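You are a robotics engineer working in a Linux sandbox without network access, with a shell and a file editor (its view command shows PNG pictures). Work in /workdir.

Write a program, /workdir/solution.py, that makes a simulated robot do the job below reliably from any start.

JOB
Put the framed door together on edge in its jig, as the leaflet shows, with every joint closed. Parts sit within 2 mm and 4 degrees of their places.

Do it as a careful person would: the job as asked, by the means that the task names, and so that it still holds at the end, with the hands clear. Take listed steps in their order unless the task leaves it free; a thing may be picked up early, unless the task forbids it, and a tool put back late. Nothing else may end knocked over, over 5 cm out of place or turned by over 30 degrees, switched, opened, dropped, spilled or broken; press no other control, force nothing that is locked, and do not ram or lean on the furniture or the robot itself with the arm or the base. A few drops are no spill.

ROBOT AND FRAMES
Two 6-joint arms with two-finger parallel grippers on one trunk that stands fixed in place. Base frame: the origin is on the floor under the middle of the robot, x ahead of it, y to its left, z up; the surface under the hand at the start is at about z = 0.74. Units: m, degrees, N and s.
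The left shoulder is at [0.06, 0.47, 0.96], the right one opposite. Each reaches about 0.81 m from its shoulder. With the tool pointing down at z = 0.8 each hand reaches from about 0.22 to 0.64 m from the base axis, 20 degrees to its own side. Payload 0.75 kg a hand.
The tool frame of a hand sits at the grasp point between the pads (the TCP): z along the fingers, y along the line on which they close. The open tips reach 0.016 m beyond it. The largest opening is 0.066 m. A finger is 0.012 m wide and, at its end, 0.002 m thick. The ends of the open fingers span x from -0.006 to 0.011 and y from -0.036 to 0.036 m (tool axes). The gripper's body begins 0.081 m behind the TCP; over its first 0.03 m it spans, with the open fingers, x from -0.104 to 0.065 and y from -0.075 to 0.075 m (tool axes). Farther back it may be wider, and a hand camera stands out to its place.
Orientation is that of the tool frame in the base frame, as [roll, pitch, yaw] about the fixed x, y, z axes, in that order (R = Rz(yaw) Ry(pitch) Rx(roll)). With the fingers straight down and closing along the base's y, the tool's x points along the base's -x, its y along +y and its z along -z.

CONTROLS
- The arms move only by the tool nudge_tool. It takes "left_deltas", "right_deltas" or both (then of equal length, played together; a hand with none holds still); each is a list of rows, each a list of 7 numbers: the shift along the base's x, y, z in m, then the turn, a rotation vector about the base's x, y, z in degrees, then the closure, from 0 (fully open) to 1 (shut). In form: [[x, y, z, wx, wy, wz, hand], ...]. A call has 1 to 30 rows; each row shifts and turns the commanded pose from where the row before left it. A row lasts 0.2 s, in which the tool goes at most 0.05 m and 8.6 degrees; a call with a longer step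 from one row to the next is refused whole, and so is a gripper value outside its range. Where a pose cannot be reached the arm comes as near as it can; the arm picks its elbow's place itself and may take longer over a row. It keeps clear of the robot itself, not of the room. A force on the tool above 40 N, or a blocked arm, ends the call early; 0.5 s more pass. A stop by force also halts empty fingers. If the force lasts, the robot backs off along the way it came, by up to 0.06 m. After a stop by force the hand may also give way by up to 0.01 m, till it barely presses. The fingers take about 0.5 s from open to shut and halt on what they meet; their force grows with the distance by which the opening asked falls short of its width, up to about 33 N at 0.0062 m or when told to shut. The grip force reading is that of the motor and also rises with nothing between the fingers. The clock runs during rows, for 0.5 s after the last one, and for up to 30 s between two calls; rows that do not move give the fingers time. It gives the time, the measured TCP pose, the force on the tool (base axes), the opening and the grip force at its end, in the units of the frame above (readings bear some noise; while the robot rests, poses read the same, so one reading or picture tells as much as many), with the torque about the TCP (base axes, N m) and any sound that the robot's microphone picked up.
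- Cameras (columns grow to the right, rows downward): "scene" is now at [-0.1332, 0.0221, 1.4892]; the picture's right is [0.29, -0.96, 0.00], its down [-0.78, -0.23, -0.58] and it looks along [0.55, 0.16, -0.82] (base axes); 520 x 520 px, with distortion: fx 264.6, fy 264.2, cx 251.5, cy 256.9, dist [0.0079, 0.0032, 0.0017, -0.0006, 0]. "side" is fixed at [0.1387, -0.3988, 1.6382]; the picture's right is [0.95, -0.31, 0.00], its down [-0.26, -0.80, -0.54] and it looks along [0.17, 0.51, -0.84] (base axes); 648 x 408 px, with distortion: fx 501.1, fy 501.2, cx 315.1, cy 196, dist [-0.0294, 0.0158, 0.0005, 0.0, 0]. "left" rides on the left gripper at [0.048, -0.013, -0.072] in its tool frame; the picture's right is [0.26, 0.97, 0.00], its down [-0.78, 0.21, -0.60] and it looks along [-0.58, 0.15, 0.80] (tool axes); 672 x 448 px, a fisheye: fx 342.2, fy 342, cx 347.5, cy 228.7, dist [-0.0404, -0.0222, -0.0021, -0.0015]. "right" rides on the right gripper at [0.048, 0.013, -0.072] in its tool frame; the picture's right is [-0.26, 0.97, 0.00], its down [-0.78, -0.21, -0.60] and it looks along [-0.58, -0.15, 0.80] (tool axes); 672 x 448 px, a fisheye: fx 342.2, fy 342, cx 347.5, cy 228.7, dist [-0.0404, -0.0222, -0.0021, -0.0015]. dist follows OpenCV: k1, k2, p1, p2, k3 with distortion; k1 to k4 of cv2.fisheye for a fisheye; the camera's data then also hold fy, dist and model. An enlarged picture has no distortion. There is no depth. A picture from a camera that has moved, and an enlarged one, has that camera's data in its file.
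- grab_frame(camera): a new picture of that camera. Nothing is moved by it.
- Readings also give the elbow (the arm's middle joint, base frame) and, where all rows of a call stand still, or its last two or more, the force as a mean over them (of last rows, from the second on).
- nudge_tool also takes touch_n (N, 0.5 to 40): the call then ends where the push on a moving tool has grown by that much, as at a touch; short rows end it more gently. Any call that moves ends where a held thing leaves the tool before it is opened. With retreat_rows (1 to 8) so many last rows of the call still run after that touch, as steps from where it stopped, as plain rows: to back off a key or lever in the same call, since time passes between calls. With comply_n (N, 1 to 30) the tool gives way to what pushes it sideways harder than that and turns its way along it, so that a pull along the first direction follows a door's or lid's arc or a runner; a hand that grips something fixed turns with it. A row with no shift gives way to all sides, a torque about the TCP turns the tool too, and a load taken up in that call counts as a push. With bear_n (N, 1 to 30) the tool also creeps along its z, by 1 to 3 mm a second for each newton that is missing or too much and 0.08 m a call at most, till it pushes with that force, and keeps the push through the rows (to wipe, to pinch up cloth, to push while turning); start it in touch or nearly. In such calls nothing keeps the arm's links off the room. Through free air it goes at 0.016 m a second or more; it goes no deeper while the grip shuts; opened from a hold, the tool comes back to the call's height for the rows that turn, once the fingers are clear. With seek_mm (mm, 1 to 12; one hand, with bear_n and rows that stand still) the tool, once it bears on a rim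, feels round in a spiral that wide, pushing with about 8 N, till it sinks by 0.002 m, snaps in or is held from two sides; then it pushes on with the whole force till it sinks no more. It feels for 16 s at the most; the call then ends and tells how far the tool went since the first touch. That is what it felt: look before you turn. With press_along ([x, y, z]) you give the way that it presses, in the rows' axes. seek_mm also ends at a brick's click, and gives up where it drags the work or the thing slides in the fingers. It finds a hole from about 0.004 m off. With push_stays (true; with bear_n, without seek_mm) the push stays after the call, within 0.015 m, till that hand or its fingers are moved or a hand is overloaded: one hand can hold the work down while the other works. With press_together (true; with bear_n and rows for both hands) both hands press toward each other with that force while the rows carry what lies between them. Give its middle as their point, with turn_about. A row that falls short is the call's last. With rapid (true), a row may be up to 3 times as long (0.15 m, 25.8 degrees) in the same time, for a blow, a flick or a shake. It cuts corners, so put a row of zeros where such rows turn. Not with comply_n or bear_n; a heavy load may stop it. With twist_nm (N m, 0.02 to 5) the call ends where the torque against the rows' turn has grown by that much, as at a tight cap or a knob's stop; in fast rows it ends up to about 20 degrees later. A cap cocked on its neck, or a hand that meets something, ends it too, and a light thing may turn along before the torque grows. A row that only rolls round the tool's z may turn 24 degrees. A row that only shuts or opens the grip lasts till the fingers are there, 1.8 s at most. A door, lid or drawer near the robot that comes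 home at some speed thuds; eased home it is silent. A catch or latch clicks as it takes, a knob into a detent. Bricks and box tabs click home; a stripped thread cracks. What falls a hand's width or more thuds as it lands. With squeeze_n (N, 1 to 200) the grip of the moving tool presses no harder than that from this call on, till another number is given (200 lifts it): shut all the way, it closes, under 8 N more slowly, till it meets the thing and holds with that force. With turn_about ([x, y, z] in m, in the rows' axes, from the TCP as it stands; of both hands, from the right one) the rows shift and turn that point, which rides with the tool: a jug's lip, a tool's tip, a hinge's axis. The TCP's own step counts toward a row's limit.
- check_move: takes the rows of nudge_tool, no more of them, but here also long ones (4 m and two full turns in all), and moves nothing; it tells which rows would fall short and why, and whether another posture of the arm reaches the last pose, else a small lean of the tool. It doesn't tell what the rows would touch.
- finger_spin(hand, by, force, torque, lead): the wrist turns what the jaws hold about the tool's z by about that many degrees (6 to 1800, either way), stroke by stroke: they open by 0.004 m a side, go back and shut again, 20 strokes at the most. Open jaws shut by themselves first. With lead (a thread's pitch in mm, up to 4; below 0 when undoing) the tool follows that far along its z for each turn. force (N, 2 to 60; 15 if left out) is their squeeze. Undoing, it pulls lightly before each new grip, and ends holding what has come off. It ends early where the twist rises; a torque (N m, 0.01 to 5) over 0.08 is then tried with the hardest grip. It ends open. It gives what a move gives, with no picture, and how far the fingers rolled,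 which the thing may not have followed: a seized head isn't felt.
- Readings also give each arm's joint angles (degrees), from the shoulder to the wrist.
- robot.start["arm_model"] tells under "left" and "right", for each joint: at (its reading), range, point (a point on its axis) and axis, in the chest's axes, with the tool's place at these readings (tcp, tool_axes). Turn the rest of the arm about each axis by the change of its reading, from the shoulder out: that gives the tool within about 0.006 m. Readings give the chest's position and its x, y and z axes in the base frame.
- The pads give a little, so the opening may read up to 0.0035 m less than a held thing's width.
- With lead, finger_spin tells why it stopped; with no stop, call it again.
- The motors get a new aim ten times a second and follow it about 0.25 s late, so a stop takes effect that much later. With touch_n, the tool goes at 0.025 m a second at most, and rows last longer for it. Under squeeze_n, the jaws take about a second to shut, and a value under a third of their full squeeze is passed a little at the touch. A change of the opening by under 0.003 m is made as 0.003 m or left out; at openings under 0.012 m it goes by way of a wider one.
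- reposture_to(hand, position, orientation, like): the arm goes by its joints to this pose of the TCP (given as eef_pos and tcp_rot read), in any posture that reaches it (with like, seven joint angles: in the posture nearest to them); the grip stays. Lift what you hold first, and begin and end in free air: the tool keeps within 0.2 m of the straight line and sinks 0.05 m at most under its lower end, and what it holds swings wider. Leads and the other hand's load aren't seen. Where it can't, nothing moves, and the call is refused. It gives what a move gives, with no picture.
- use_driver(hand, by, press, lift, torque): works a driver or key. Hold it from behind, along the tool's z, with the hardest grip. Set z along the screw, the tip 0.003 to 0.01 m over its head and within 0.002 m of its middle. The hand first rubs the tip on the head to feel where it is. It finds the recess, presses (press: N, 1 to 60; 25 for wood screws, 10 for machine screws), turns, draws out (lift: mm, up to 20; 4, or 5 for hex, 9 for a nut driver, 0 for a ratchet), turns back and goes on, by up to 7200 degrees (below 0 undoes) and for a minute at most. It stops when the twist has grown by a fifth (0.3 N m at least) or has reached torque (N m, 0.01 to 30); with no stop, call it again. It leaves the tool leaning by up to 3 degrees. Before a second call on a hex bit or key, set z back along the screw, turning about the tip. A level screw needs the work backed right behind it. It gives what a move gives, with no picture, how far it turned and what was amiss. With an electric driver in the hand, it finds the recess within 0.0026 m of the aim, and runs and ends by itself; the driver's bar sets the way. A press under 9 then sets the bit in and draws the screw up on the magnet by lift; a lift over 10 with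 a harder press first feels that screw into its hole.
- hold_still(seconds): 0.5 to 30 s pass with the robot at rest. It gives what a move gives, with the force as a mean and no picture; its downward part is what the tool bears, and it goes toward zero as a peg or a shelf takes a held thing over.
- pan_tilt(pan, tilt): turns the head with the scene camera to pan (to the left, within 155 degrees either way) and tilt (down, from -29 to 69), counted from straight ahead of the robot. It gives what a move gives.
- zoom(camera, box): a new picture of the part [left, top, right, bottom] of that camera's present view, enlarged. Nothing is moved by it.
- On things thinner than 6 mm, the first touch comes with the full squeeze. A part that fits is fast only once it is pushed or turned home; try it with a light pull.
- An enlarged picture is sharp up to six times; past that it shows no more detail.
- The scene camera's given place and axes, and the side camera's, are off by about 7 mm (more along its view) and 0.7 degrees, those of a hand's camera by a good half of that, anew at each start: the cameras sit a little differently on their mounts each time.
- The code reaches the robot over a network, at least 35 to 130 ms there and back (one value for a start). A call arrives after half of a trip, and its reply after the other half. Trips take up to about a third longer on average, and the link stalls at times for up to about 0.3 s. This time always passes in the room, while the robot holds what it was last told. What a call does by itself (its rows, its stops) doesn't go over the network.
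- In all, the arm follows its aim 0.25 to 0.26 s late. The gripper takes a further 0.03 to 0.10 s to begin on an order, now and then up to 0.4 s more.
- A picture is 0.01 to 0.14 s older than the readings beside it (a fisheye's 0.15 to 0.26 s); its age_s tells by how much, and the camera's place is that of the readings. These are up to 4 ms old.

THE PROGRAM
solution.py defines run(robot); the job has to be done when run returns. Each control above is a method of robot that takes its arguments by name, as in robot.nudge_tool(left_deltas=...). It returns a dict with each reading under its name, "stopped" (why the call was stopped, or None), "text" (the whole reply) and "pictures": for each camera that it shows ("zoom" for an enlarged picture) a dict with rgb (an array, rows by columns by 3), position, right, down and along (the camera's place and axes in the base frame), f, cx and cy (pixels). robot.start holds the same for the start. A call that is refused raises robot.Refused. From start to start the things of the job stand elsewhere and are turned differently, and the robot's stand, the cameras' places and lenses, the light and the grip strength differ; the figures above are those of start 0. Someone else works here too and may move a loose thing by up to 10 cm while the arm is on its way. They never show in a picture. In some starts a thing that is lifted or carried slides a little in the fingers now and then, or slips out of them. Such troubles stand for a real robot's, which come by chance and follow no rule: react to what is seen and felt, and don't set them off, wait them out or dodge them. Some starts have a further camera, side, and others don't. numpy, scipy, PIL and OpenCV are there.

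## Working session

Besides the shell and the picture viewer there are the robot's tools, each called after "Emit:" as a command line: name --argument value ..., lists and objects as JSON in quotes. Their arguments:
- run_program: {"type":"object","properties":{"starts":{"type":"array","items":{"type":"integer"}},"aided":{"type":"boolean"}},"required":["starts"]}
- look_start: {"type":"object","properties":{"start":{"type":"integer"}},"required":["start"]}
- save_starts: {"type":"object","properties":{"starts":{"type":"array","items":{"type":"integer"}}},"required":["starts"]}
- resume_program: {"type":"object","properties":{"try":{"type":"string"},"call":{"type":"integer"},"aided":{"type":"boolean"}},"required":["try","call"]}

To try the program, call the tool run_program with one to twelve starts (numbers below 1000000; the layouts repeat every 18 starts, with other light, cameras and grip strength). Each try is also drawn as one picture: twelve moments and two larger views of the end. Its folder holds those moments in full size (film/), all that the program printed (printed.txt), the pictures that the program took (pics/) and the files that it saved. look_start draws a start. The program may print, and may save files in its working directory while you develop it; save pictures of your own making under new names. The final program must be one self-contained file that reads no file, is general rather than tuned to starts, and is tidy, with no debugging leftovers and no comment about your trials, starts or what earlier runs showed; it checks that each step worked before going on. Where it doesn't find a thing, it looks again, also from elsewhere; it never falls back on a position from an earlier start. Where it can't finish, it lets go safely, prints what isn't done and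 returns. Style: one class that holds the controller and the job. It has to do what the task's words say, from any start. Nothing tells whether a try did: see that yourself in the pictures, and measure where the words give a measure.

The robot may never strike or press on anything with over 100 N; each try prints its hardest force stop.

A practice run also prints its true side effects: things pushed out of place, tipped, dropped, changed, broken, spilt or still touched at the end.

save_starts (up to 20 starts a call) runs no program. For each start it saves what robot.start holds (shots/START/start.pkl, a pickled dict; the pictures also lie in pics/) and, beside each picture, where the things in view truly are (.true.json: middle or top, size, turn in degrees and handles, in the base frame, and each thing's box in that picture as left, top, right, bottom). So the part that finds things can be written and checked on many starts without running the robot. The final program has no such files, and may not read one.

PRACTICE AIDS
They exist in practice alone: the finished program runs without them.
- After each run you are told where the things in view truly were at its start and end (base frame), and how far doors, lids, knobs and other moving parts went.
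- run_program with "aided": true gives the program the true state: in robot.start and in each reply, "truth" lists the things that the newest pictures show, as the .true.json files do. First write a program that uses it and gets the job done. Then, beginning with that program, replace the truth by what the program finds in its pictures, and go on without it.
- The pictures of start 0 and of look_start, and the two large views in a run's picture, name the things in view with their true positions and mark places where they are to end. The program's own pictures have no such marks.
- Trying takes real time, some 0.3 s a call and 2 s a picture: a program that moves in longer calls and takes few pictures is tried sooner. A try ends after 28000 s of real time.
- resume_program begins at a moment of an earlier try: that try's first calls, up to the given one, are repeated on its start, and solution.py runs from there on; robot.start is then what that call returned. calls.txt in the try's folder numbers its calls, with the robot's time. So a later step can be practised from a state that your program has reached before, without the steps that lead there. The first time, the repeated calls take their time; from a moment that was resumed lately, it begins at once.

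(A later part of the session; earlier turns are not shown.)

```bash
cd /workdir && cat src/m_class.py
```

```text
# ---------------------------------------------------------------- the controller and the job

class Trouble(Exception):
    """A step didn't work; the job looks again and takes it up anew."""


class DoorBuilder:
    """Fits models of the things to the pictures, learns the arms' errors from them and builds the door."""

    def __init__(self, robot):
        self.robot, self.reply = robot, robot.start
        self.lenses = robot.start["pictures"]
        self.poses, self.mounted, self.lost, self.set_in = {}, {}, {}, set()
        self.groove_evidence, self.ready = Counter(), False
        self.stand = (STAND, pose(robot.start["chest position"]))
        self.random = np.random.default_rng(0)
        self.arms = {hand: self.new_arm(hand) for hand in HANDS}

    def new_arm(self, hand):
        """An arm with its errors still to be learnt: of six joint readings, its base and its camera's mount."""
        chain = arm_chain(self.reply, hand)
        joints = read_joints(chain, self.reply, hand)
        doubt = np.r_[np.array([2, 2, 2, 4, 3, 4]) * DEG, np.array([9, 9, 4]) * MM, np.array([1, 1, 2.5]) * MM, [0.4 * DEG] * 3]
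        return SimpleNamespace(
            chain=chain, joints=joints, aim=joints, wanted=joints, way=np.zeros(6), width=0.066, closure=0.0,
            sag=np.zeros(6), slack=SLACK,
            mount=inverse(forward(chain, joints).tool) @ camera_pose(self.lenses[hand]), side=np.sign(chain.points[1, 1]),
            errors=np.zeros(15), doubt=np.diag(doubt ** 2), load=None, grip=None)

    # ------------------------------------------------------------ where the arms truly are

    def posture(self, hand, joints=None):
        arm = self.arms[hand]
        result = forward(arm.chain, (arm.joints if joints is None else joints) + arm.errors[:6])
        result.tool, result.points = shifted(result.tool, arm.errors[6:9]), result.points + arm.errors[6:9]
        return result

    def tool(self, hand):
        return self.posture(hand).tool

    def mount(self, hand):
        return moved(self.arms[hand].mount, self.arms[hand].errors[9:])

    def joints_for(self, hand, tool, spare=0):
        """The readings at which the tool truly has a pose; None unless all joints have that angle to spare."""
        arm = self.arms[hand]
        joints = backward(arm.chain, shifted(tool, -arm.errors[6:9]))
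        if joints is None:
            return None
        joints = joints - arm.errors[:6]
        return joints if self.is_within_range(hand, joints, spare) else None

    def is_within_range(self, hand, joints, spare=0):
        """Whether the joints have an angle to spare, with the elbow and the wrist a little bent."""
        low, high = self.arms[hand].chain.limits
        least = np.maximum(low, np.array([-180, -180, 10, -180, 5, -180]) * DEG)
        return np.min([joints - least, high - joints]) > spare + DEG

    def holder(self, name):
        return next((hand for hand, arm in self.arms.items() if arm.load == name), None)

    def bodies(self, hand, joints=None, width=None):
        """The arm's fingers, palm and links as (shape, pose) pairs."""
        arm = self.posture(hand, joints)
        placed = hand_shapes(arm.tool, self.arms[hand].width if width is None else width)
        for start, end in ((2, 4), (1, 2)):
            along = unit(arm.points[end] - arm.points[start])
            placed.append((LINK, pose(arm.points[start], np.c_[along, arm.axes[1], np.cross(along, arm.axes[1])])))
        return placed

    def camera_model(self, hand):
        """The pose that the hand's camera should have, how it moves with the arm's errors, and its spread."""
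        arm = self.posture(hand)
        eye = arm.tool @ self.mount(hand)
        slopes = np.c_[np.c_[np.cross(arm.axes, eye[:3, 3] - arm.points), arm.axes].T, np.eye(6, 3),
                       np.kron(np.eye(2), arm.tool[:3, :3])]
        noise = np.diag(np.repeat([1.0 * MM, 0.2 * DEG], 3) ** 2)
        return eye, slopes, slopes @ self.arms[hand].doubt @ slopes.T + noise

    def learn_arm(self, hand, fit):
        """Takes the fitted pose of the hand's camera into the arm's errors (a Kalman step)."""
        if agreement(fit, hand) < 0.5:
            return
        arm = self.arms[hand]
        before = arm.errors
        for _ in range(3):
            eye, slopes, expected = self.camera_model(hand)
            gain = arm.doubt @ slopes.T @ np.linalg.inv(expected + fit.spread[hand])
            arm.errors = before + gain @ (step_between(eye, self.poses[hand]) + slopes @ (arm.errors - before))
        drift = np.r_[[0.04 * DEG] * 6, [0.3 * MM] * 3, np.zeros(6)]
        arm.doubt = arm.doubt - gain @ slopes @ arm.doubt + np.diag(drift ** 2)

    # ------------------------------------------------------------ moving

    def take_reply(self, reply):
        self.reply = reply
        for hand, arm in self.arms.items():
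            arm.joints, arm.width = read_joints(arm.chain, reply, hand), reply[hand + "_width"]
            if arm.load:
                self.poses[arm.load] = self.tool(hand) @ arm.grip
            if arm.load and arm.width < 2.5 * MM:
                self.lost[arm.load], arm.load = laid_flat(FORMS[arm.load], self.poses.pop(arm.load), self.poses["board"]), None

    def lag(self, hand, joints, way=0):
        """How far from their aims the joints come to rest: weight bends them, and friction leaves them behind."""
        arm = self.arms[hand]
        load = 8 * WOOD_DENSITY * np.prod(FORMS[arm.load].body) if arm.load else 0
        moments = weight_moments(forward(arm.chain, joints), load)
        return arm.sag + SOFTNESS * moments - way * (arm.slack + GEAR_LOSS * np.abs(moments))

    def play(self, hand, path, rest=2, free=True):
        """Leads the arm through joint angles, one row each. It allows for the joints' lag,
        and learns about that from where moves through free air end."""
        arm, load = self.arms[hand], self.arms[hand].load
        states = [(arm.aim, arm.wanted, arm.way)]
        for joints in path:
            way = np.clip(states[-1][2] + (joints - states[-1][1]) / (0.15 * DEG), -1, 1)
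            states.append((joints - self.lag(hand, joints, way), joints, way))
        states += states[-1:] * rest
        for first in range(0, len(states) - 1, 30):
            frames = [forward(arm.chain, aim).tool for aim, _, _ in states[first:first + 31]]
            steps = [step_between(start, end) / np.repeat([1, DEG], 3) for start, end in zip(frames, frames[1:])]
            rows = [[*step.tolist(), arm.closure] for step in steps]
            self.take_reply(self.robot.nudge_tool(**{hand + "_deltas": rows}))
            arm.aim, arm.wanted, arm.way = states[first + len(rows)]
            if self.reply["stopped"]:
                arm.aim, arm.wanted, arm.way = arm.joints, arm.joints + self.lag(hand, arm.joints), np.zeros(6)
            if arm.load != load:
                raise Trouble(f"the {load} slipped out of the fingers")
            if self.reply["stopped"]:
                raise Trouble(f"the {hand} arm {self.reply['stopped']}")
        if free and path:
            miss = np.clip(arm.joints - arm.wanted, -2 * DEG, 2 * DEG)
            arm.sag = arm.sag + 0.3 * miss
            arm.slack = np.clip(arm.slack - 0.05 * miss * arm.way, 0, 1.5 * DEG)

    def spaced(self, hand, corners, pace):
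        """Joint angles from the present aim through the corners, at most pace (m) a row, easing in and out."""
        arm = self.arms[hand]
        corners = np.array([arm.wanted, *corners])
        fine = np.concatenate([np.linspace(a, b, 4, endpoint=False) for a, b in zip(corners, corners[1:])] + [corners[-1:]])
        frames = [forward(arm.chain, joints).tool for joints in fine]
        steps = np.array([step_between(start, end) for start, end in zip(frames, frames[1:])])
        sizes = [np.linalg.norm(steps[:, :3], axis=1), 0.3 * np.linalg.norm(steps[:, 3:], axis=1),
                 0.2 * np.abs(np.diff(fine, axis=0)).max(1)]
        way = np.r_[0, np.cumsum(np.max(sizes, axis=0) + 1e-9)]
        count = int(way[-1] / pace) + 1
        rates = np.minimum(np.minimum(np.arange(count + 2) + 1, count + 2 - np.arange(count + 2)), 3) if count > 3 else np.ones(count)
        marks = np.cumsum(rates) / np.sum(rates) * way[-1]
        return list(np.array([np.interp(marks, way, column) for column in fine.T]).T)

    def glide(self, hand, *tools, pace=0.012, free=True):
        """Moves the tool in straight lines through poses near by."""
        arm = self.arms[hand]
        start, corners = self.posture(hand, arm.wanted).tool, []
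        for tool in tools:
            step = step_between(start, tool)
            count = int(max(np.linalg.norm(step[:3]) / 0.015, np.linalg.norm(step[3:]) / (5 * DEG))) + 1
            corners += [self.joints_for(hand, moved(start, step * (index + 1) / count)) for index in range(count)]
            start = tool
        if any(joints is None for joints in corners):
            raise Trouble(f"the {hand} hand can't reach along its way")
        self.play(hand, self.spaced(hand, corners, pace), free=free)

    def settle(self, hand, tool, tolerance=1.5 * MM):
        """Aims anew, in free air, till the tool rests at a pose."""
        for _ in range(4):
            miss = step_between(self.tool(hand), tool)
            if np.linalg.norm(miss[:3]) < tolerance and np.linalg.norm(miss[3:]) < DEG:
                return
            self.glide(hand, tool)

    def things(self, *skip):
        """The things as (shape, pose) pairs; lost ones where they were last thought to be."""
        return [(FORMS[name], frame) for name, frame in {**self.lost, **self.poses}.items() if name in FORMS and name not in skip]

    def obstacles(self, hand, *skip):
        """All that the hand may run into: the things, the table, the leaflet's side of it and the other arm."""
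        other = self.bodies(other_hand(hand)) if hand else []
        return solids(self.things(*skip) + other + [(SURROUNDINGS, self.poses["board"]), self.stand])

    def room(self, hand, joints, pieces, width=None):
        """The least distance of the arm and its load from the obstacles."""
        arm = self.arms[hand]
        placed = self.bodies(hand, joints, width)[:4]
        if arm.load:
            placed.append((FORMS[arm.load], self.posture(hand, joints).tool @ arm.grip))
        return clearance(placed, pieces)

    def least_room(self, hand, goal, pieces, margin):
        """The room that a way to the goal has to keep, as a function of the joints: less near ends that are tight."""
        tight = [(end, self.room(hand, end, pieces) - 2 * MM) for end in (self.arms[hand].wanted, goal)]
        return lambda joints: min(margin, *[least + 0.02 * np.abs(joints - end).max() for end, least in tight])

    def find_way(self, hand, goal, bow, limit):
        """The cost and joint angles of a free way to the goal: the direct one, bowed aside, and raised or lowered by
        a search. A load is kept low, where it comes to least harm if it slips. None if all cost over the limit."""
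        arm, pieces = self.arms[hand], self.obstacles(hand, self.arms[hand].load)
        start, last = arm.wanted, int(np.abs(goal - arm.wanted).max() / (2.5 * DEG)) + 2
        line = [shifted(self.posture(hand, start + share * (goal - start)).tool, bow * np.sin(np.pi * share))
                for share in np.linspace(0, 1, last + 1)]
        queue, done, least_room = [(0, 0, 0, 0, ())], {}, self.least_room(hand, goal, pieces, 0.01)
        while queue and queue[0][0] < limit:
            _, cost, index, level, way = heapq.heappop(queue)
            if (index, level) in done:
                continue
            tool = shifted(line[index], level * 0.01 * Z)
            joints = done[index, level] = self.joints_for(hand, tool) if way else start
            if joints is None or way and np.abs(joints - done[way[-1]]).max() > 15 * DEG:
                continue
            room = self.room(hand, joints, pieces)
            if room < least_room(joints):
                continue
            way += ((index, level),)
            if (index, level) == (last, 0):
                return cost, np.array([done[node] for node in way])
            price = 1 + (max(0.022 - room, 0) / 0.002) ** 2
            if arm.load:
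                price += max(carry(tool @ arm.grip, corners_of(FORMS[arm.load]))[:, 2].min() - WORK_MIDDLE[2], 0) / 0.015
            for ahead, up in ((1, 0), (1, 1), (1, -1), (0, 1), (0, -1)):
                total = cost + np.hypot(ahead, up) * price
                if index + ahead <= last and abs(level + up) < 30:
                    heapq.heappush(queue, (total + last - index - ahead, total, index + ahead, level + up, way))
        return None

    def detour(self, hand, goal):
        """Joint angles of a free way through two postures picked by chance, ever farther from its ends."""
        start, pieces = self.arms[hand].wanted, self.obstacles(hand, self.arms[hand].load)
        least_room = self.least_room(hand, goal, pieces, 0.02)
        for size in np.linspace(3, 30, 6000) * DEG:
            corners = [start, start + size * self.random.normal(size=6), goal + size * self.random.normal(size=6), goal]
            way = np.concatenate([[start]] + [np.linspace(a, b, int(np.abs(b - a).max() / (1.5 * DEG)) + 2)[1:]
                                              for a, b in zip(corners, corners[1:])])
            if all(self.is_within_range(hand, joints) for joints in corners[1:3]) and all(
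                    self.room(hand, joints, pieces) > least_room(joints) for joints in way[1:]):
                return way
        raise Trouble(f"no free way for the {hand} arm")

    def travel(self, hand, tool):
        """Takes the tool to a pose by a way that keeps clear of everything."""
        arm, goal = self.arms[hand], self.joints_for(hand, tool)
        if goal is None:
            raise Trouble(f"the {hand} hand can't reach where it should go")
        if np.abs(goal - arm.wanted).max() < DEG:
            return
        cost, way = np.inf, None
        for bow in [0 * X] + [size * side for size in (0.04, 0.09) for side in (X, -X, Y, -Y)]:
            cost, way = self.find_way(hand, goal, bow, 0.85 * cost) or (cost, way)
        if way is None:
            way = self.detour(hand, goal)
            self.note("  detour", len(way))  # DEV
        for _ in range(2):
            way[1:-1] = (way[:-2] + 2 * way[1:-1] + way[2:]) / 4
        self.play(hand, self.spaced(hand, way[1:], 0.02 if arm.load else 0.032))

    def parking(self, hand):
        return pose((0.3, 0.5 * self.arms[hand].side, 1.06), DOWN)

    def reposture(self, hand):
        """Parks an empty arm by its joints, after which its aim is known exactly."""
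        arm, tool = self.arms[hand], self.parking(hand)
        aim = backward(arm.chain, tool)
        like = np.zeros(7)
        like[arm.chain.used] = aim / DEG
        angles = Rotation.from_matrix(tool[:3, :3]).as_euler("xyz", degrees=True)
        self.take_reply(self.robot.reposture_to(hand=hand, position=tool[:3, 3].tolist(), orientation=angles.tolist(),
< truncated lines 269-328 >
...(0) * 1e3, np.abs(misses).max(0) * 1e3, "off", round(self.off_centre(name) * 1e3, 2))  # DEV
        return np.all(np.abs(misses).max(0) < (3.5 * MM, 7 * MM, 3 * MM)) and abs(self.off_centre(name)) < 2 * MM

    def expectation(self, name):
        """Where a thing should be, and how freely it may have moved. A part in the door may lean about its foot,
        but once the panel is in, the rails and the upper stile lean with that."""
        hand, frame, along_jig = self.holder(name), self.poses[name], np.kron(np.eye(2), self.poses["jig"][:3, :3])
        if hand:
            tool = self.tool(hand)
            axes = levered(frame[:3, 3] - carry(tool, PAD)) @ np.kron(np.eye(2), tool[:3, :3])
            spread = axes @ within(2, 0.4, 2, 0.5, 2.5, 0.5) @ axes.T
            return Belief(inverse(self.mount(hand)) @ self.arms[hand].grip, spread, hand)
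        if name == "board":
            return Belief(frame, within(0.2, 0.2, 0.01, 0.002, 0.002, 0.03))
        if name == "jig":
            return Belief(frame, within(0.5, 0.5, 0.1, 0.05, 0.05, 0.2))
        if name in self.set_in and "panel" in self.set_in and name not in ("lower stile", "panel"):
            spread = along_jig @ within(1.5, 0.3, 0.6, 0.3, 0.6, 0.5) @ along_jig.T
            return Belief(inverse(self.seat("panel")) @ self.seat(name), spread, "panel")
        if name in self.set_in:
            axes = levered(FORMS[name].half[2] * Z) @ along_jig
            return Belief(self.seat(name), axes @ within(1.5, 0.7, 0.6, 2, 0.5, 0.5) @ axes.T)
        flat = laid_flat(FORMS[name], frame, self.poses["board"])
        if apart(FORMS[name], frame, flat) < 2.5 * MM:
            return Belief(flat, within(1.5, 1.5, 0.3, 0.3, 0.3, 0.7))
        return Belief(frame, LOOSE)

    def find_camera(self, views, camera, mean, spread):
        """Finds a camera's pose from the things that stand still, with more tries the less it is known."""
        still = [name for name in self.known() if not self.holder(name)]
        own = [view for view in views if view.camera == camera]
        step = np.minimum(np.sqrt(np.diag(spread)), np.repeat([7 * MM, 1.5 * DEG], 3))
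        vague = np.sqrt(np.diag(spread))[3:].max() > 1.5 * DEG
        found = []
        for attempt in range(16 if vague else 3):
            poses = {**self.poses, camera: moved(mean, self.scatter(spread) * min(attempt, 1))}
            rough_fit(own, poses, still, camera, np.diag(step ** 2) if vague else 2 * spread, 36 if vague else 24)
            fit = fine_fit(own, poses, still, {camera: Belief(mean, 4 * spread)}, 10)
            miss = step_between(mean, poses[camera])
            found.append((merit(fit, camera) - miss @ np.linalg.solve(spread, miss), agreement(fit, camera), poses[camera]))
            if agreement(fit, camera) > 0.7:
                break
        _, share, self.poses[camera] = max(found, key=lambda entry: entry[0])
        return share

    def scatter(self, spread):
        return self.random.multivariate_normal(np.zeros(6), spread)

    def fit_all(self, views, beliefs):
        fine_fit(views, self.poses, self.known(), beliefs)
        return fine_fit(views, self.poses, self.known(), beliefs)

    def refit(self, views, name, spread):
        """The best of many fits of a part from poses scattered about the one that it was thought to have."""
        guesses = [moved(self.poses[name], self.scatter(20 * spread)) for _ in range(24)]
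        return max((fit_one(views, self.poses, name, guess, 4 * spread) for guess in guesses), key=lambda found: found.merit)

    def look_at(self, name, hands, point=None):
        """Looks at a part (and a point near it) with the fixed cameras and those of some hands, brings all poses
        up to date and makes sure that the part lies as it was thought to."""
        middle, radius = self.poses[name][:3, 3], max(np.linalg.norm(FORMS[name].half), 0.09) + 0.02
        views = [self.snap(camera, middle if point is None else (middle + point) / 2, radius) for camera in self.mounted]
        views += [self.snap(hand) for hand in hands]
        beliefs = {camera: Belief(mean, within(0.2, 0.2, 0.2, 0.02, 0.02, 0.02)) for camera, mean in self.mounted.items()}
        beliefs.update({thing: self.expectation(thing) for thing in self.known()})
        for hand in HANDS:
            self.poses[hand], _, spread = self.camera_model(hand)
            beliefs[hand] = Belief(self.poses[hand], spread)
            if hand in hands:
                self.find_camera(views, hand, self.poses[hand], spread)
        self.poses.update({part: self.poses[prior.parent] @ prior.mean for part, prior in beliefs.items() if prior.parent})
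        for part in self.known()[2:]:
            if part == name or part in self.set_in and not beliefs[part].parent:
                riders = [rider for rider, prior in beliefs.items() if prior.parent == part]
                rough_fit(views, self.poses, [part, *riders], part, beliefs[part].spread + within(1, 1, 1, 0.2, 0.2, 0.2))
        fit, holder = self.fit_all(views, beliefs), self.holder(name)
        if agreement(fit, name) < 0.65 and fit.counts[name] > 30:
            spread = beliefs[name].spread if holder else LOOSE
            best = self.refit(views, name, spread)
            self.note("  rescue", round(agreement(fit, name), 2), round(merit(fit, name)), round(best.agreement, 2), round(best.merit), step_between(self.poses[name], best.frame) * U)  # DEV
            if best.merit > max(merit(fit, name), 0) + 10 and best.agreement > 0.5:
                self.poses[name] = best.frame
                beliefs[name] = Belief(inverse(self.poses[holder]) @ best.frame if holder else best.frame, spread, holder)
                fit = self.fit_all(views, beliefs)
        for hand in hands:
            self.learn_arm(hand, fit)
        if agreement(fit, name) < 0.4:
            raise Trouble(f"the {name} isn't where it should be")
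        flipped = self.groove_is_opposite(views, name)
        if flipped:
            self.poses[name] = self.poses[name] @ flips(name)[-1]
        if holder:
            self.hold(holder, name)
        if flipped:
            raise Trouble(f"the {name} has its groove on the other side")

    def groove_is_opposite(self, views, name):
        """Weighs, with all earlier looks, whether a loose part has its groove on the side thought."""
        if name in self.set_in or len(flips(name)) == 1:
            return False
        first, second = (merit(fine_fit(views, {**self.poses, name: frame}, [name], {name: Belief(frame, within(*[0.2] * 6))}), name)
                         for frame in self.poses[name] @ flips(name))
        evidence = self.groove_evidence[name] + first - second
        self.note("      groove", round(first - second))  # DEV
        self.groove_evidence[name] = evidence if evidence > -25 else -evidence
        return evidence <= -25

    def hand_view(self, hand, tool):
        """Takes the tool to a pose, looks from there and learns from where its camera proves to be."""
        self.travel(hand, tool)
        self.poses[hand], _, spread = self.camera_model(hand)
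        view = self.snap(hand)
        if self.find_camera([view], hand, self.poses[hand], spread) > 0.5:
            self.learn_arm(hand, self.fit_all([view], {hand: Belief(self.poses[hand], 4 * spread)}))
        view.camera = (hand, self.reply["time"])
        self.poses[view.camera] = self.poses[hand]
        return view

    def look_over(self, spot):
        """A view of a spot from an empty hand above it, from a side picked by chance; none if no hand gets there."""
        for attempt in range(2000):
            hand = HANDS[int(spot[1] + self.random.normal() * attempt * MM < 0)]
            axes = turn(self.random.normal(size=3) * (0.4, 0.4, 0)) @ turn(self.random.uniform(-np.pi, np.pi) * Z) @ DOWN
            eye = pose(axes=axes) @ self.mount(hand)
            tool = pose(spot - (0.26 + attempt * 0.1 * MM) * eye[:3, 2] - eye[:3, 3], axes)
            joints = None if self.arms[hand].load or tool[2, 3] < WORK_MIDDLE[2] + 0.15 else self.joints_for(hand, tool, 10 * DEG)
            if joints is not None and self.room(hand, joints, self.obstacles(hand)) > 0.04:
                view = self.hand_view(hand, tool)
                self.travel(hand, self.parking(hand))
                return [view]
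        return []

    def board_views(self):
        board = self.poses["board"]
        return [self.snap(camera, carry(board, (along, 0, 0.04)), 0.2) for camera in self.mounted for along in (-0.24, 0, 0.24)]

    def find_board(self):
        """Finds the board, and from it the true poses of the fixed cameras."""
        for pan, tilt in ((0, 50), (20, 45), (-20, 45)):
            self.take_reply(self.robot.pan_tilt(pan=pan, tilt=tilt))
            given = {camera: camera_pose(self.robot.grab_frame(camera=camera)["pictures"][camera])
                     for camera in self.lenses if camera not in HANDS}
            self.poses, self.mounted = dict(given), dict(given)
            for board in search_board(self.snap("scene", WORK_MIDDLE, 0.62), given["scene"]):
                self.poses.update({name: board @ HOMES[name] for name in FORMS}, **given)
                views = self.board_views()
                if self.find_camera(views, "scene", given["scene"], within(9, 9, 7, 0.7, 0.7, 1.4)) < 0.5:
                    continue
                step = step_between(self.poses["scene"], given["scene"]) * (1, 1, 0, 0, 0, 1)
                back = moved(self.poses["scene"], step) @ inverse(self.poses["scene"])
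                self.poses.update({name: back @ self.poses[name] for name in (*FORMS, "scene")})
                self.mounted = {"scene": self.poses["scene"]}
                for camera in given.keys() - {"scene"}:
                    if self.find_camera(views, camera, given[camera], within(10, 10, 10, 1, 1, 1.6)) > 0.5:
                        self.mounted[camera] = self.poses[camera]
                return
        self.poses = {}
        raise Trouble("the board with the jig isn't to be seen")

    def likeliest_pose(self, name, wide, views):
        """Searches wide views for a lost part and fits the finds to close ones. Of about equal fits it takes one
        that lies flat on the board and is turned as the part last was."""
        form, found = FORMS[name], []
        for frame, flip in itertools.product(search_part(wide, self.poses, name, self.random), flips(name)):
            free = fit_one(views, self.poses, name, frame @ flip, within(5, 5, 4, 4, 4, 3))
            flat = fit_one(views, self.poses, name, laid_flat(form, frame @ flip, self.poses["board"]), within(5, 5, 0.3, 0.3, 0.3, 3))
            for fit in (free, flat):
                change = step_between(nearest_twin(name, self.lost[name], fit.frame), fit.frame)
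                fit.flat = fit is flat
                fit.merit += 0.12 * abs(fit.merit) * fit.flat - 4 * np.linalg.norm(change[3:])
            found += [free, flat]
        return max(found, key=lambda fit: fit.merit, default=None)

    def search_for(self, name, views):
        """Searches for a lost part: with the fixed cameras, and from the hands as well if that leaves doubt."""
        wide = [self.snap(camera, self.poses["board"][:3, 3], 0.5) for camera in self.mounted]
        for looks in range(5 if self.ready else 1):
            best = self.likeliest_pose(name, wide, views + wide[len(self.mounted):])
            self.note("search", name, looks, best and (round(best.agreement, 2), round(best.merit), best.count, best.flat, best.frame[:3, 3] * 1e3, best.frame[2, :3]))  # DEV
            if best and best.agreement > (0.7, 0.7, 0.6, 0.5, 0.5)[looks] and (best.flat or looks > 1):
                self.poses[name], self.groove_evidence[name] = best.frame, 0
                del self.lost[name]
                return
            if self.ready:
                anywhere = carry(self.poses["board"], self.random.uniform(-1, 1, 3) * FORMS["board"].half * 0.7)
                wide += self.look_over(best.frame[:3, 3] if best and best.agreement > 0.3 else anywhere)

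    def check_on(self, name, views):
        """Follows a part that no hand holds to where it is now, or notes it as lost."""
        found = fit_one(views, self.poses, name, self.poses[name], self.expectation(name).spread)
        if found.agreement < 0.6 and found.count > 30 and not self.is_covered(name):
            other = self.refit(views, name, LOOSE)
            self.note("  refit", name, round(found.agreement, 2), round(found.merit), round(other.agreement, 2), round(other.merit), step_between(found.frame, other.frame) * U)  # DEV
            found = other if other.merit > max(found.merit, 0) + 25 else found
        self.note("  survey", name, round(found.agreement, 2), found.count, "bare", round(bare_share(views, {**self.poses, name: found.frame}, name), 2))  # DEV
        hidden = name in self.set_in or found.count <= 30 and any(arm.load for arm in self.arms.values())
        if found.agreement > 0.55 and found.count > 15 and bare_share(views, {**self.poses, name: found.frame}, name) < 0.3:
            self.poses[name] = found.frame
        elif bare_share(views, self.poses, name) > 0.3 or not hidden:
            self.lost[name] = self.poses.pop(name)
            self.set_in = {part for part in self.set_in if JOINTS[part].stage <= JOINTS[name].stage} - {name}

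    def survey(self):
        """Checks where the parts are, searches for those that have moved, and notes which ones sit in the door."""
        views = self.board_views()
        for name in self.known()[2:]:
            if not self.holder(name):
                self.check_on(name, views)
        for name in sorted(self.lost, key=lambda name: -np.prod(np.sort(FORMS[name].half)[1:])):
            self.search_for(name, views)
        self.set_in = set(filter(self.is_covered, PARTS))
        for name in PARTS:
            if self.is_seated(name):
                self.set_in.add(name)

    def learn_hand(self, hand):
        """Shows the board to the hand's camera from several postures."""
        side, jig = self.arms[hand].side, self.poses["jig"][:3, 3]
        shoulder = self.arms[hand].chain.points[1]
        middle = shoulder + unit((jig - shoulder) * (1, 1, 0)) * 0.42
        for height, yaw, lean in ((1.04, -20, 5), (1.0, -90, 20), (0.98, 30, 30), (0.97, -70, 0)):
            axes = turn(lean * DEG * unit(np.cross(jig - shoulder, Z))) @ turn(side * yaw * DEG * Z) @ DOWN
            if self.joints_for(hand, pose((*middle[:2], height), axes)) is not None:
                self.hand_view(hand, pose((*middle[:2], height), axes))
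        self.travel(hand, self.parking(hand))

    def get_ready(self):
        for hand in HANDS:
            self.reposture(hand)
        self.find_board()
        self.survey()
        for hand in HANDS:
            self.learn_hand(hand)
        self.ready = True
```

```bash
cd /workdir && cat src/a_geom.py src/d_things.py src/g_grasps.py src/c_arm.py src/y_run.py
```

```text
"""Puts a framed door together on edge in its jig."""
import heapq
import itertools
from collections import Counter, namedtuple
from types import SimpleNamespace

import cv2
import numpy as np
from scipy.spatial.transform import Rotation

MM = 1e-3
DEG = np.pi / 180
X, Y, Z = np.eye(3)
HANDS = ("left", "right")
BLUE, WOOD, BOARD, ROBOT = 1, 2, 3, 4
DOWN = np.diag([-1.0, 1.0, -1.0])
WORK_MIDDLE = np.array([0.45, 0.0, 0.758])
ROUNDS, PATIENCE = 24, 4


# ---------------------------------------------------------------- poses

def turn(vector):
    """Rotation matrix of a rotation vector."""
    return cv2.Rodrigues(np.array(vector, float))[0]


def turn_vector(matrix):
    return Rotation.from_matrix(matrix).as_rotvec()


def pose(place=(0, 0, 0), axes=np.eye(3)):
    result = np.eye(4)
    result[:3, :3], result[:3, 3] = axes, place
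    return result


def inverse(frame):
    return pose(-frame[:3, :3].T @ frame[:3, 3], frame[:3, :3].T)


def carry(frame, points):
    return np.asarray(points) @ frame[:3, :3].T + frame[:3, 3]


def moved(frame, step):
    """The frame shifted by step[:3] and turned about its own origin by step[3:], in outer axes."""
    return pose(frame[:3, 3] + step[:3], turn(step[3:]) @ frame[:3, :3])


def step_between(start, end):
    return np.r_[end[:3, 3] - start[:3, 3], turn_vector(end[:3, :3] @ start[:3, :3].T)]


def shifted(frame, shift):
    return pose(frame[:3, 3] + shift, frame[:3, :3])


def swung(frame, pivot, vector):
    """The frame turned about a point of the outer frame."""
    axes = turn(vector)
    return pose(pivot - axes @ pivot, axes) @ frame


def levered(lever):
    """How a step of a frame moves another one that rides on it at the end of a lever."""
    return np.block([[np.eye(3), np.cross(lever, np.eye(3))], [np.zeros((3, 3)), np.eye(3)]])


def unit(vectors):
    return vectors / np.maximum(np.linalg.norm(vectors, axis=-1, keepdims=True), 1e-12)


# ---------------------------------------------------------------- shapes

def box(x, y, z, paint):
    """A box given by its spans in mm."""
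    spans = np.sort(np.array([x, y, z], float), axis=1) * MM
    return spans[:, 0], spans[:, 1], paint


def trough(length, width, height, slot_length, slot_width, depth, paint):
    """A bar with a closed slot in its top, as five boxes about its middle."""
    a, b, c, d, e = length / 2, width / 2, height / 2, slot_length / 2, slot_width / 2
    boxes = [box((-a, a), (-b, b), (-c, c - depth), paint)]
    for side in (-1, 1):
        boxes.append(box((-a, a), (side * e, side * b), (-c, c), paint))
        boxes.append(box((side * d, side * a), (-b, b), (-c, c), paint))
    return boxes


def shape(boxes):
    """Faces (as half-spaces) of a union of boxes, and points 1 mm apart along its edges."""
    low, high, paint = (np.array(column) for column in zip(*boxes))
    cuts = [np.unique(np.r_[low[:, axis], high[:, axis]].round(7)) for axis in range(3)]
    middles = np.stack(np.meshgrid(*[(c[1:] + c[:-1]) / 2 for c in cuts], indexing="ij"), -1)[..., None, :]
    filled = np.pad(((middles > low) & (middles < high)).all(-1).any(-1), 1).astype(int)
    points, tangents, outline = [], [], []
    for axis in range(3):
        others = [a for a in range(3) if a != axis]
        cells = filled.transpose(axis, *others)
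        around = cells[:, 1:, 1:] + cells[:, 1:, :-1] + cells[:, :-1, 1:] + cells[:, :-1, :-1]
        change = np.diff(around % 2, axis=0).transpose(1, 2, 0)
        for (j, k, first), (_, _, last) in zip(np.argwhere(change > 0), np.argwhere(change < 0)):
            along = np.arange(cuts[axis][first] + 0.7 * MM, cuts[axis][last] - 0.5 * MM, MM)
            line = np.empty((len(along), 3))
            line[:, axis], line[:, others] = along, (cuts[others[0]][j], cuts[others[1]][k])
            points.append(line)
            outline.append(line[np.linspace(0, len(line) - 1, len(line) // 12 + 2).astype(int)] if len(line) > 5 else line[:0])
            tangents.append(np.tile(np.eye(3)[axis], (len(along), 1)))
    return SimpleNamespace(
        normals=np.tile(np.r_[np.eye(3), -np.eye(3)], (len(low), 1, 1)), offsets=np.c_[high, -low], paint=paint,
        points=np.concatenate(points), tangents=np.concatenate(tangents), outline=np.concatenate(outline),
        lines=np.repeat(np.arange(len(points)), [len(line) for line in points]),
        half=np.abs(np.r_[low, high]).max(0), body=np.abs(np.r_[low, high][np.tile(paint == paint[0], 2)]).max(0))


def solids(placed):
    """All convex pieces of some (shape, pose) pairs, in the outer frame."""
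    normals = [form.normals @ frame[:3, :3].T for form, frame in placed]
    offsets = [form.offsets + n @ frame[:3, 3] for (form, frame), n in zip(placed, normals)]
    return SimpleNamespace(normals=np.concatenate(normals), offsets=np.concatenate(offsets),
                           paint=np.concatenate([form.paint for form, _ in placed]))


def cast(pieces, origin, rays):
    """Distance, paint and face normal of what each ray meets first."""
    normals = pieces.normals.transpose(1, 0, 2).astype(np.float32)
    room = (pieces.offsets - pieces.normals @ origin).T.astype(np.float32)[:, :, None]
    closing = normals @ rays.T.astype(np.float32)
    reach = room / np.where(closing == 0, np.float32(1e-12), closing)
    entries = np.where(closing < 0, reach, -np.inf)
    enter, leave = entries.max(0), np.where(closing >= 0, reach, np.inf).min(0)
    distance = np.where((enter < leave) & (enter > 0), enter, 9.0)
    piece, index = distance.argmin(0), np.arange(len(rays))
    face = entries[:, piece, index].argmax(0)
    distance = distance[piece, index]
    return distance, np.where(distance < 9, pieces.paint[piece], 0), pieces.normals[piece, face]


def clearance(placed, pieces):
    """About the least distance from the edges of some placed shapes to the pieces; below 0 where they overlap."""
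    points = np.concatenate([carry(frame, form.outline) for form, frame in placed]).astype(np.float32)
    normals, offsets = pieces.normals.astype(np.float32), pieces.offsets.astype(np.float32)
    middle = points.mean(0)
    near = (normals @ middle - offsets).max(1) < np.linalg.norm(points - middle, axis=1).max() + 0.05
    return (normals[near].transpose(1, 0, 2) @ points.T - offsets[near].T[:, :, None]).max(0).min(initial=0.05)


# ---------------------------------------------------------------- the things and the robot's own shape

def board_boxes():
    """The board with its holders and fences, about the middle of its top: x along it, y away from the robot."""
    boxes = [box((-350, 350), (-170, 170), (-18, 0), BOARD)]
    for end in (-1, 1):
        boxes.append(box((-100, 100), (50 + 41 * end, 50 + 52.6 * end), (0, 10), WOOD))
        boxes.append(box((166 * end, 177.6 * end), (25, 75), (0, 10), WOOD))
        for side in (-1, 1):
            boxes.append(box((-275 + 4 * side, -275 + 15.6 * side), (50 + 58 * end, 50 + 82 * end), (0, 16), WOOD))
            for middle in (-175, 175):
                boxes.append(box((middle + 88 * end, middle + 112 * end), (-100 + 10.5 * side, -100 + 22 * side),
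                                 (0, 16), WOOD))
    return boxes


def rail_boxes():
    """An upright rail with its groove toward x."""
    boxes = [box((-25, 12), (-9.5, 9.5), (-48, 48), BLUE)]
    for side in (-1, 1):
        boxes.append(box((-25, 25), (3.3 * side, 9.5 * side), (-48, 48), BLUE))
        boxes.append(box((-18.5, 12), (-2.9, 2.9), (48 * side, 60 * side), WOOD))
    return boxes


STILE = shape(trough(296, 19, 50, 284, 6.6, 13, BLUE))
RAIL = shape(rail_boxes())
FORMS = {"board": shape(board_boxes()), "jig": shape(trough(330, 80, 35, 297.2, 20.2, 20, WOOD)),
         "lower stile": STILE, "first rail": RAIL, "second rail": RAIL,
         "panel": shape([box((-110.5, 110.5), (-3, 3), (-60, 60), BLUE)]), "upper stile": STILE}
PARTS = list(FORMS)[2:]
WOOD_DENSITY = 600
RAILS = ("first rail", "second rail")
# Where the board has places for the things, in its own frame.
HOMES = {"board": pose(), "jig": pose((0, 0.05, 0.0175)), "lower stile": pose((-0.175, -0.1, 0.025)),
         "first rail": pose((0.222, 0.06, 0.0095), turn(90 * DEG * X)),
         "second rail": pose((0.307, 0.06, 0.0095), turn(90 * DEG * X)),
         "panel": pose((-0.275, 0.05, 0.06), turn(90 * DEG * Z)),
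         "upper stile": pose((0.175, -0.1, 0.025), turn(np.pi * X))}

# The table, and the room behind the board where the leaflet stands.
SURROUNDINGS = shape([box((-700, 700), (-350, 500), (-60, -18), BOARD), box((-400, 400), (235, 500), (-18, 260), BOARD)])

# A finger in the tool's frame, from its inner face outward: (z from, z to, x from, x to, thickness).
FINGER_SLICES = ((6, 16.5, -7.5, 11.5, 5), (-6, 6, -10, 13, 8), (-20, -6, -14, 16, 11), (-36, -20, -19, 20, 15),
                 (-55, -36, -25, 25, 20), (-82, -55, -28, 28, 26))
FINGERS = [shape([box((a, b), (0, side * thick), (low, high), ROBOT) for low, high, a, b, thick in FINGER_SLICES])
           for side in (-1, 1)]
PALM = shape([box((-28, 28), (-76, 76), (-116, -80), ROBOT), box((-32, 32), (-35, 35), (-225, -116), ROBOT),
              box((-106, -28), (-27, 27), (-150, -88), ROBOT), box((28, 68), (-27, 27), (-98, -66), ROBOT)])
LINK = shape([box((-25, 325), (-42, 42), (-35, 35), ROBOT)])
STAND = shape([box((-400, 198), (-600, 600), (-180, -155), ROBOT)])


# ---------------------------------------------------------------- grasps and joints

PAD = np.array([2.5, 0, 8]) * MM


def grasps_of(form):
    """All ways to pinch a part: tool poses in its frame, their widths, and how poorly the pads lie on it."""
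    half, frames, widths, flaws = form.body, [], [], []
    for closing in np.flatnonzero(half < 0.028):
        first, second = (axis for axis in range(3) if axis != closing)
        spans = [np.linspace(-1, 1, 2 * int(half[axis] / (2 * MM + half[axis] / 22)) + 1) * (half[axis] - 2 * MM)
                 for axis in (first, second)]
        spots = np.zeros((len(spans[0]) * len(spans[1]), 3))
        spots[:, [first, second]] = list(itertools.product(*spans))
        for angle, sign in itertools.product(np.arange(0, 360, 7.5) * DEG, (-1, 1)):
            ahead, across = np.cos(angle) * np.eye(3)[first] + np.sin(angle) * np.eye(3)[second], sign * np.eye(3)[closing]
            axes = np.c_[np.cross(across, ahead), across, ahead]
            depth = ((half + spots * np.sign(ahead)) / np.maximum(np.abs(ahead), 1e-6))[:, [first, second]].min(1)
            edge = (half - np.abs(spots + 5 * MM * ahead))[:, [first, second]].min(1)
            good = (depth > 7 * MM) & (depth < 0.042) & (edge > 2 * MM)
            frames += [pose(spot - axes @ PAD, axes) for spot in spots[good]]
            widths += [2 * half[closing]] * good.sum()
            flaws += list(np.maximum(0.02 - depth[good], 0) / 0.008 + np.maximum(0.01 - edge[good], 0) / 0.008)
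    return SimpleNamespace(frames=np.array(frames), widths=np.array(widths), flaws=np.array(flaws))


def opening_for(width):
    return min(width + 0.022, 0.066)


def hand_shapes(tool, width):
    return [(finger, tool @ pose(side * width / 2 * Y)) for finger, side in zip(FINGERS, (-1, 1))] + [(PALM, tool)]


def can_meet(giver, taker):
    """Whether two hands have room to hold a part at once, coming from different sides."""
    first, second = giver.grasp, taker.grasp
    if np.linalg.norm(carry(first, PAD) - carry(second, PAD)) < 0.03 or abs(first[:3, 2] @ second[:3, 2] + 0.15) > 0.65:
        return False
    return clearance(hand_shapes(second, opening_for(taker.width)), solids(hand_shapes(first, opening_for(giver.width)))) > 0.012


def backed_off(tool, distance):
    """The tool drawn back along its fingers and upward."""
    return shifted(tool, distance * unit(0.6 * Z - tool[:3, 2]))


# How a part goes into the frame, one end first, in the frame's axes (x along the jig's slot, z up).
# stage: its step in the leaflet; on: what its place is measured from; height: of its middle over that thing's;
# lead: the corner that enters first, from the part's middle; depth: how far that sinks in all;
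# inset: how far short of its place along x it enters; tilt: at that time.
Joint = namedtuple("Joint", "stage on height lead depth inset tilt")
RAIL_JOINT = Joint(3, "lower stile", 73 * MM, (18.5 * MM, -60 * MM), 12 * MM, 9 * MM, 8 * DEG)
JOINTS = {"lower stile": Joint(2, "jig", 22.5 * MM, (148 * MM, -25 * MM), 20 * MM, 9 * MM, 4 * DEG),
          "first rail": RAIL_JOINT, "second rail": RAIL_JOINT,
          "panel": Joint(4, "lower stile", 72 * MM, (110.5 * MM, -60 * MM), 109 * MM, 5 * MM, 8 * DEG),
          "upper stile": Joint(5, "lower stile", 146 * MM, (141.5 * MM, -25 * MM), 12 * MM, -6 * MM, 7 * DEG)}
RAIL_PLACE = 123 * MM
# How a hand brings a part to rest at a seat, from a pose above it; into the frame, with which end first and which way round.
Way = namedtuple("Way", "hand seat above cost end twin", defaults=[None, None])


def seat_of(name, base, end):
    """A part's pose in the finished door; for a rail, at that end (1 or -1 along the base's x)."""
    if FORMS[name] is RAIL:
        return base @ pose((end * RAIL_PLACE, 0, JOINTS[name].height), turn(np.pi * (end > 0) * Z))
    return base @ pose(JOINTS[name].height * Z, turn(np.pi * (name == "upper stile") * X))


def against(name):
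    """The inset at which a part bears lightly on the stop at its leading end."""
    return -np.sign(JOINTS[name].inset) * 2.5 * MM


def on_way_in(name, base, seat, end, height, inset, tilt):
    """The part's pose with its leading corner at a height over its last place, set back and tilted."""
    along, up = JOINTS[name].lead
    corner = seat[:3, 3] + base[:3, :3] @ (end * along, 0, up)
    return shifted(swung(seat, corner, end * tilt * base[:3, 1]), base[:3, :3] @ (-end * inset, 0, height))


# ---------------------------------------------------------------- arms

# For each joint: how far a weight's moment (kg m) bends it, and the slack that friction leaves, unloaded and per moment.
SOFTNESS = np.array([0, 1.23, 1.15, 6.9, 2.8, 0]) * DEG
SLACK = np.array([0.28, 0.29, 0.29, 0.1, 0.08, 0.25]) * DEG
GEAR_LOSS = np.array([0, 0.45, 0.36, 1.5, 0, 0]) * DEG


def other_hand(hand):
    return HANDS[hand == "left"]


def arm_chain(start, hand):
    """The six working joints of an arm, in the base frame."""
    model = start["arm_model"][hand]
    chest = pose(start["chest position"], Rotation.from_matrix(np.array(start["chest axes"]).T).as_matrix())
    used = np.flatnonzero(np.any(model["axis"], axis=1))
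    tool = pose(model["tcp"], Rotation.from_matrix(np.array(model["tool_axes"]).T).as_matrix())
    return SimpleNamespace(
        used=used, at=np.array(model["at"])[used] * DEG, limits=np.array(model["range"])[used].T * DEG,
        points=carry(chest, model["point"])[used], axes=unit(np.array(model["axis"])[used] @ chest[:3, :3].T),
        tool=chest @ tool)


def forward(chain, joints):
    """The tool's pose, how it moves with each joint, and a point on each joint's axis."""
    frame, axes, points = np.eye(4), np.empty((6, 3)), np.empty((6, 3))
    for joint, angle in enumerate(joints - chain.at):
        axes[joint], points[joint] = frame[:3, :3] @ chain.axes[joint], carry(frame, chain.points[joint])
        frame = swung(frame, points[joint], angle * axes[joint])
    tool = frame @ chain.tool
    return SimpleNamespace(tool=tool, points=points, axes=axes,
                           slopes=np.c_[np.cross(axes, tool[:3, 3] - points), axes].T)


def weight_moments(arm, load):
    """About the moments (kg m) on the joints from the weight of the arm's elbow, wrist and hand, and of a load (kg)."""
    elbow, wrist, tool = arm.points[2], arm.points[4], arm.tool[:3, 3]
    masses = ((elbow, 1.0, 2), (wrist, 0.8, 4), ((wrist + tool) / 2, 0.9, 6), (tool, load, 6))
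    return sum(mass * (np.arange(6) < bearers) * (arm.axes * np.cross(place - arm.points, -Z)).sum(1)
               for place, mass, bearers in masses)


def angle_about(axis, start, end):
    across = axis[[1, 2, 0]] * start[[2, 0, 1]] - axis[[2, 0, 1]] * start[[1, 2, 0]]
    return np.arctan2(across @ end, start @ end - (axis @ start) * (axis @ end))


def backward(chain, tool):
    """Joint angles that give a tool pose with the elbow up and the wrist bent down; None out of reach."""
    axes, (_, shoulder, elbow, _, wrist, _) = chain.axes, chain.points
    motion = tool @ inverse(chain.tool)
    upper, fore, reach = elbow - shoulder, wrist - elbow, carry(motion, wrist) - shoulder
    cosine = (reach @ reach - upper @ upper - fore @ fore) / (2 * np.sqrt((upper @ upper) * (fore @ fore)))
    if abs(cosine) > 1:
        return None
    change = np.empty(6)
    change[0] = angle_about(axes[0], upper + fore, reach)
    change[2] = np.arccos(cosine) - angle_about(axes[2], upper, fore)
    waist = turn(change[0] * axes[0])
    change[1] = angle_about(axes[1], upper + turn(change[2] * axes[2]) @ fore, reach @ waist)
    rest = (waist @ turn((change[1] + change[2]) * axes[1])).T @ motion[:3, :3]
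    bent = np.arccos(np.clip(axes[3] @ rest @ axes[5], -1, 1))
    reversed_roll = abs(angle_about(axes[4], axes[3], axes[5]) - chain.at[4]) > 0.3
    change[4] = (np.pi - bent if reversed_roll else bent) - chain.at[4]
    pitch = turn(change[4] * axes[4])
    change[3] = angle_about(axes[3], pitch @ axes[5], rest @ axes[5])
    change[5] = angle_about(axes[5], axes[4], (turn(change[3] * axes[3]) @ pitch).T @ rest @ axes[4])
    joints = (chain.at + change + np.pi) % (2 * np.pi) - np.pi
    for _ in range(2):
        arm = forward(chain, joints)
        miss = step_between(arm.tool, tool)
        joints += np.linalg.solve(arm.slopes.T @ arm.slopes + 1e-6 * np.eye(6), arm.slopes.T @ miss)
    return joints


def read_joints(chain, reply, hand):
    """Joint angles from a reply, sharpened by its finer reading of the tool's place."""
    joints = np.array(reply[hand + "_joint angles"])[chain.used] * DEG
    arm = forward(chain, joints)
    tool = pose(reply[hand + "_eef_pos"], Rotation.from_euler("xyz", reply[hand + "_tcp_rot"], degrees=True).as_matrix())
    weights = np.repeat([0.1 * DEG / (0.1 * MM), 1], 3)
    slopes = arm.slopes * weights[:, None]
    return joints + np.linalg.solve(slopes.T @ slopes + np.eye(6), slopes.T @ (step_between(arm.tool, tool) * weights))


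def run(robot):
    DoorBuilder(robot).build()
```

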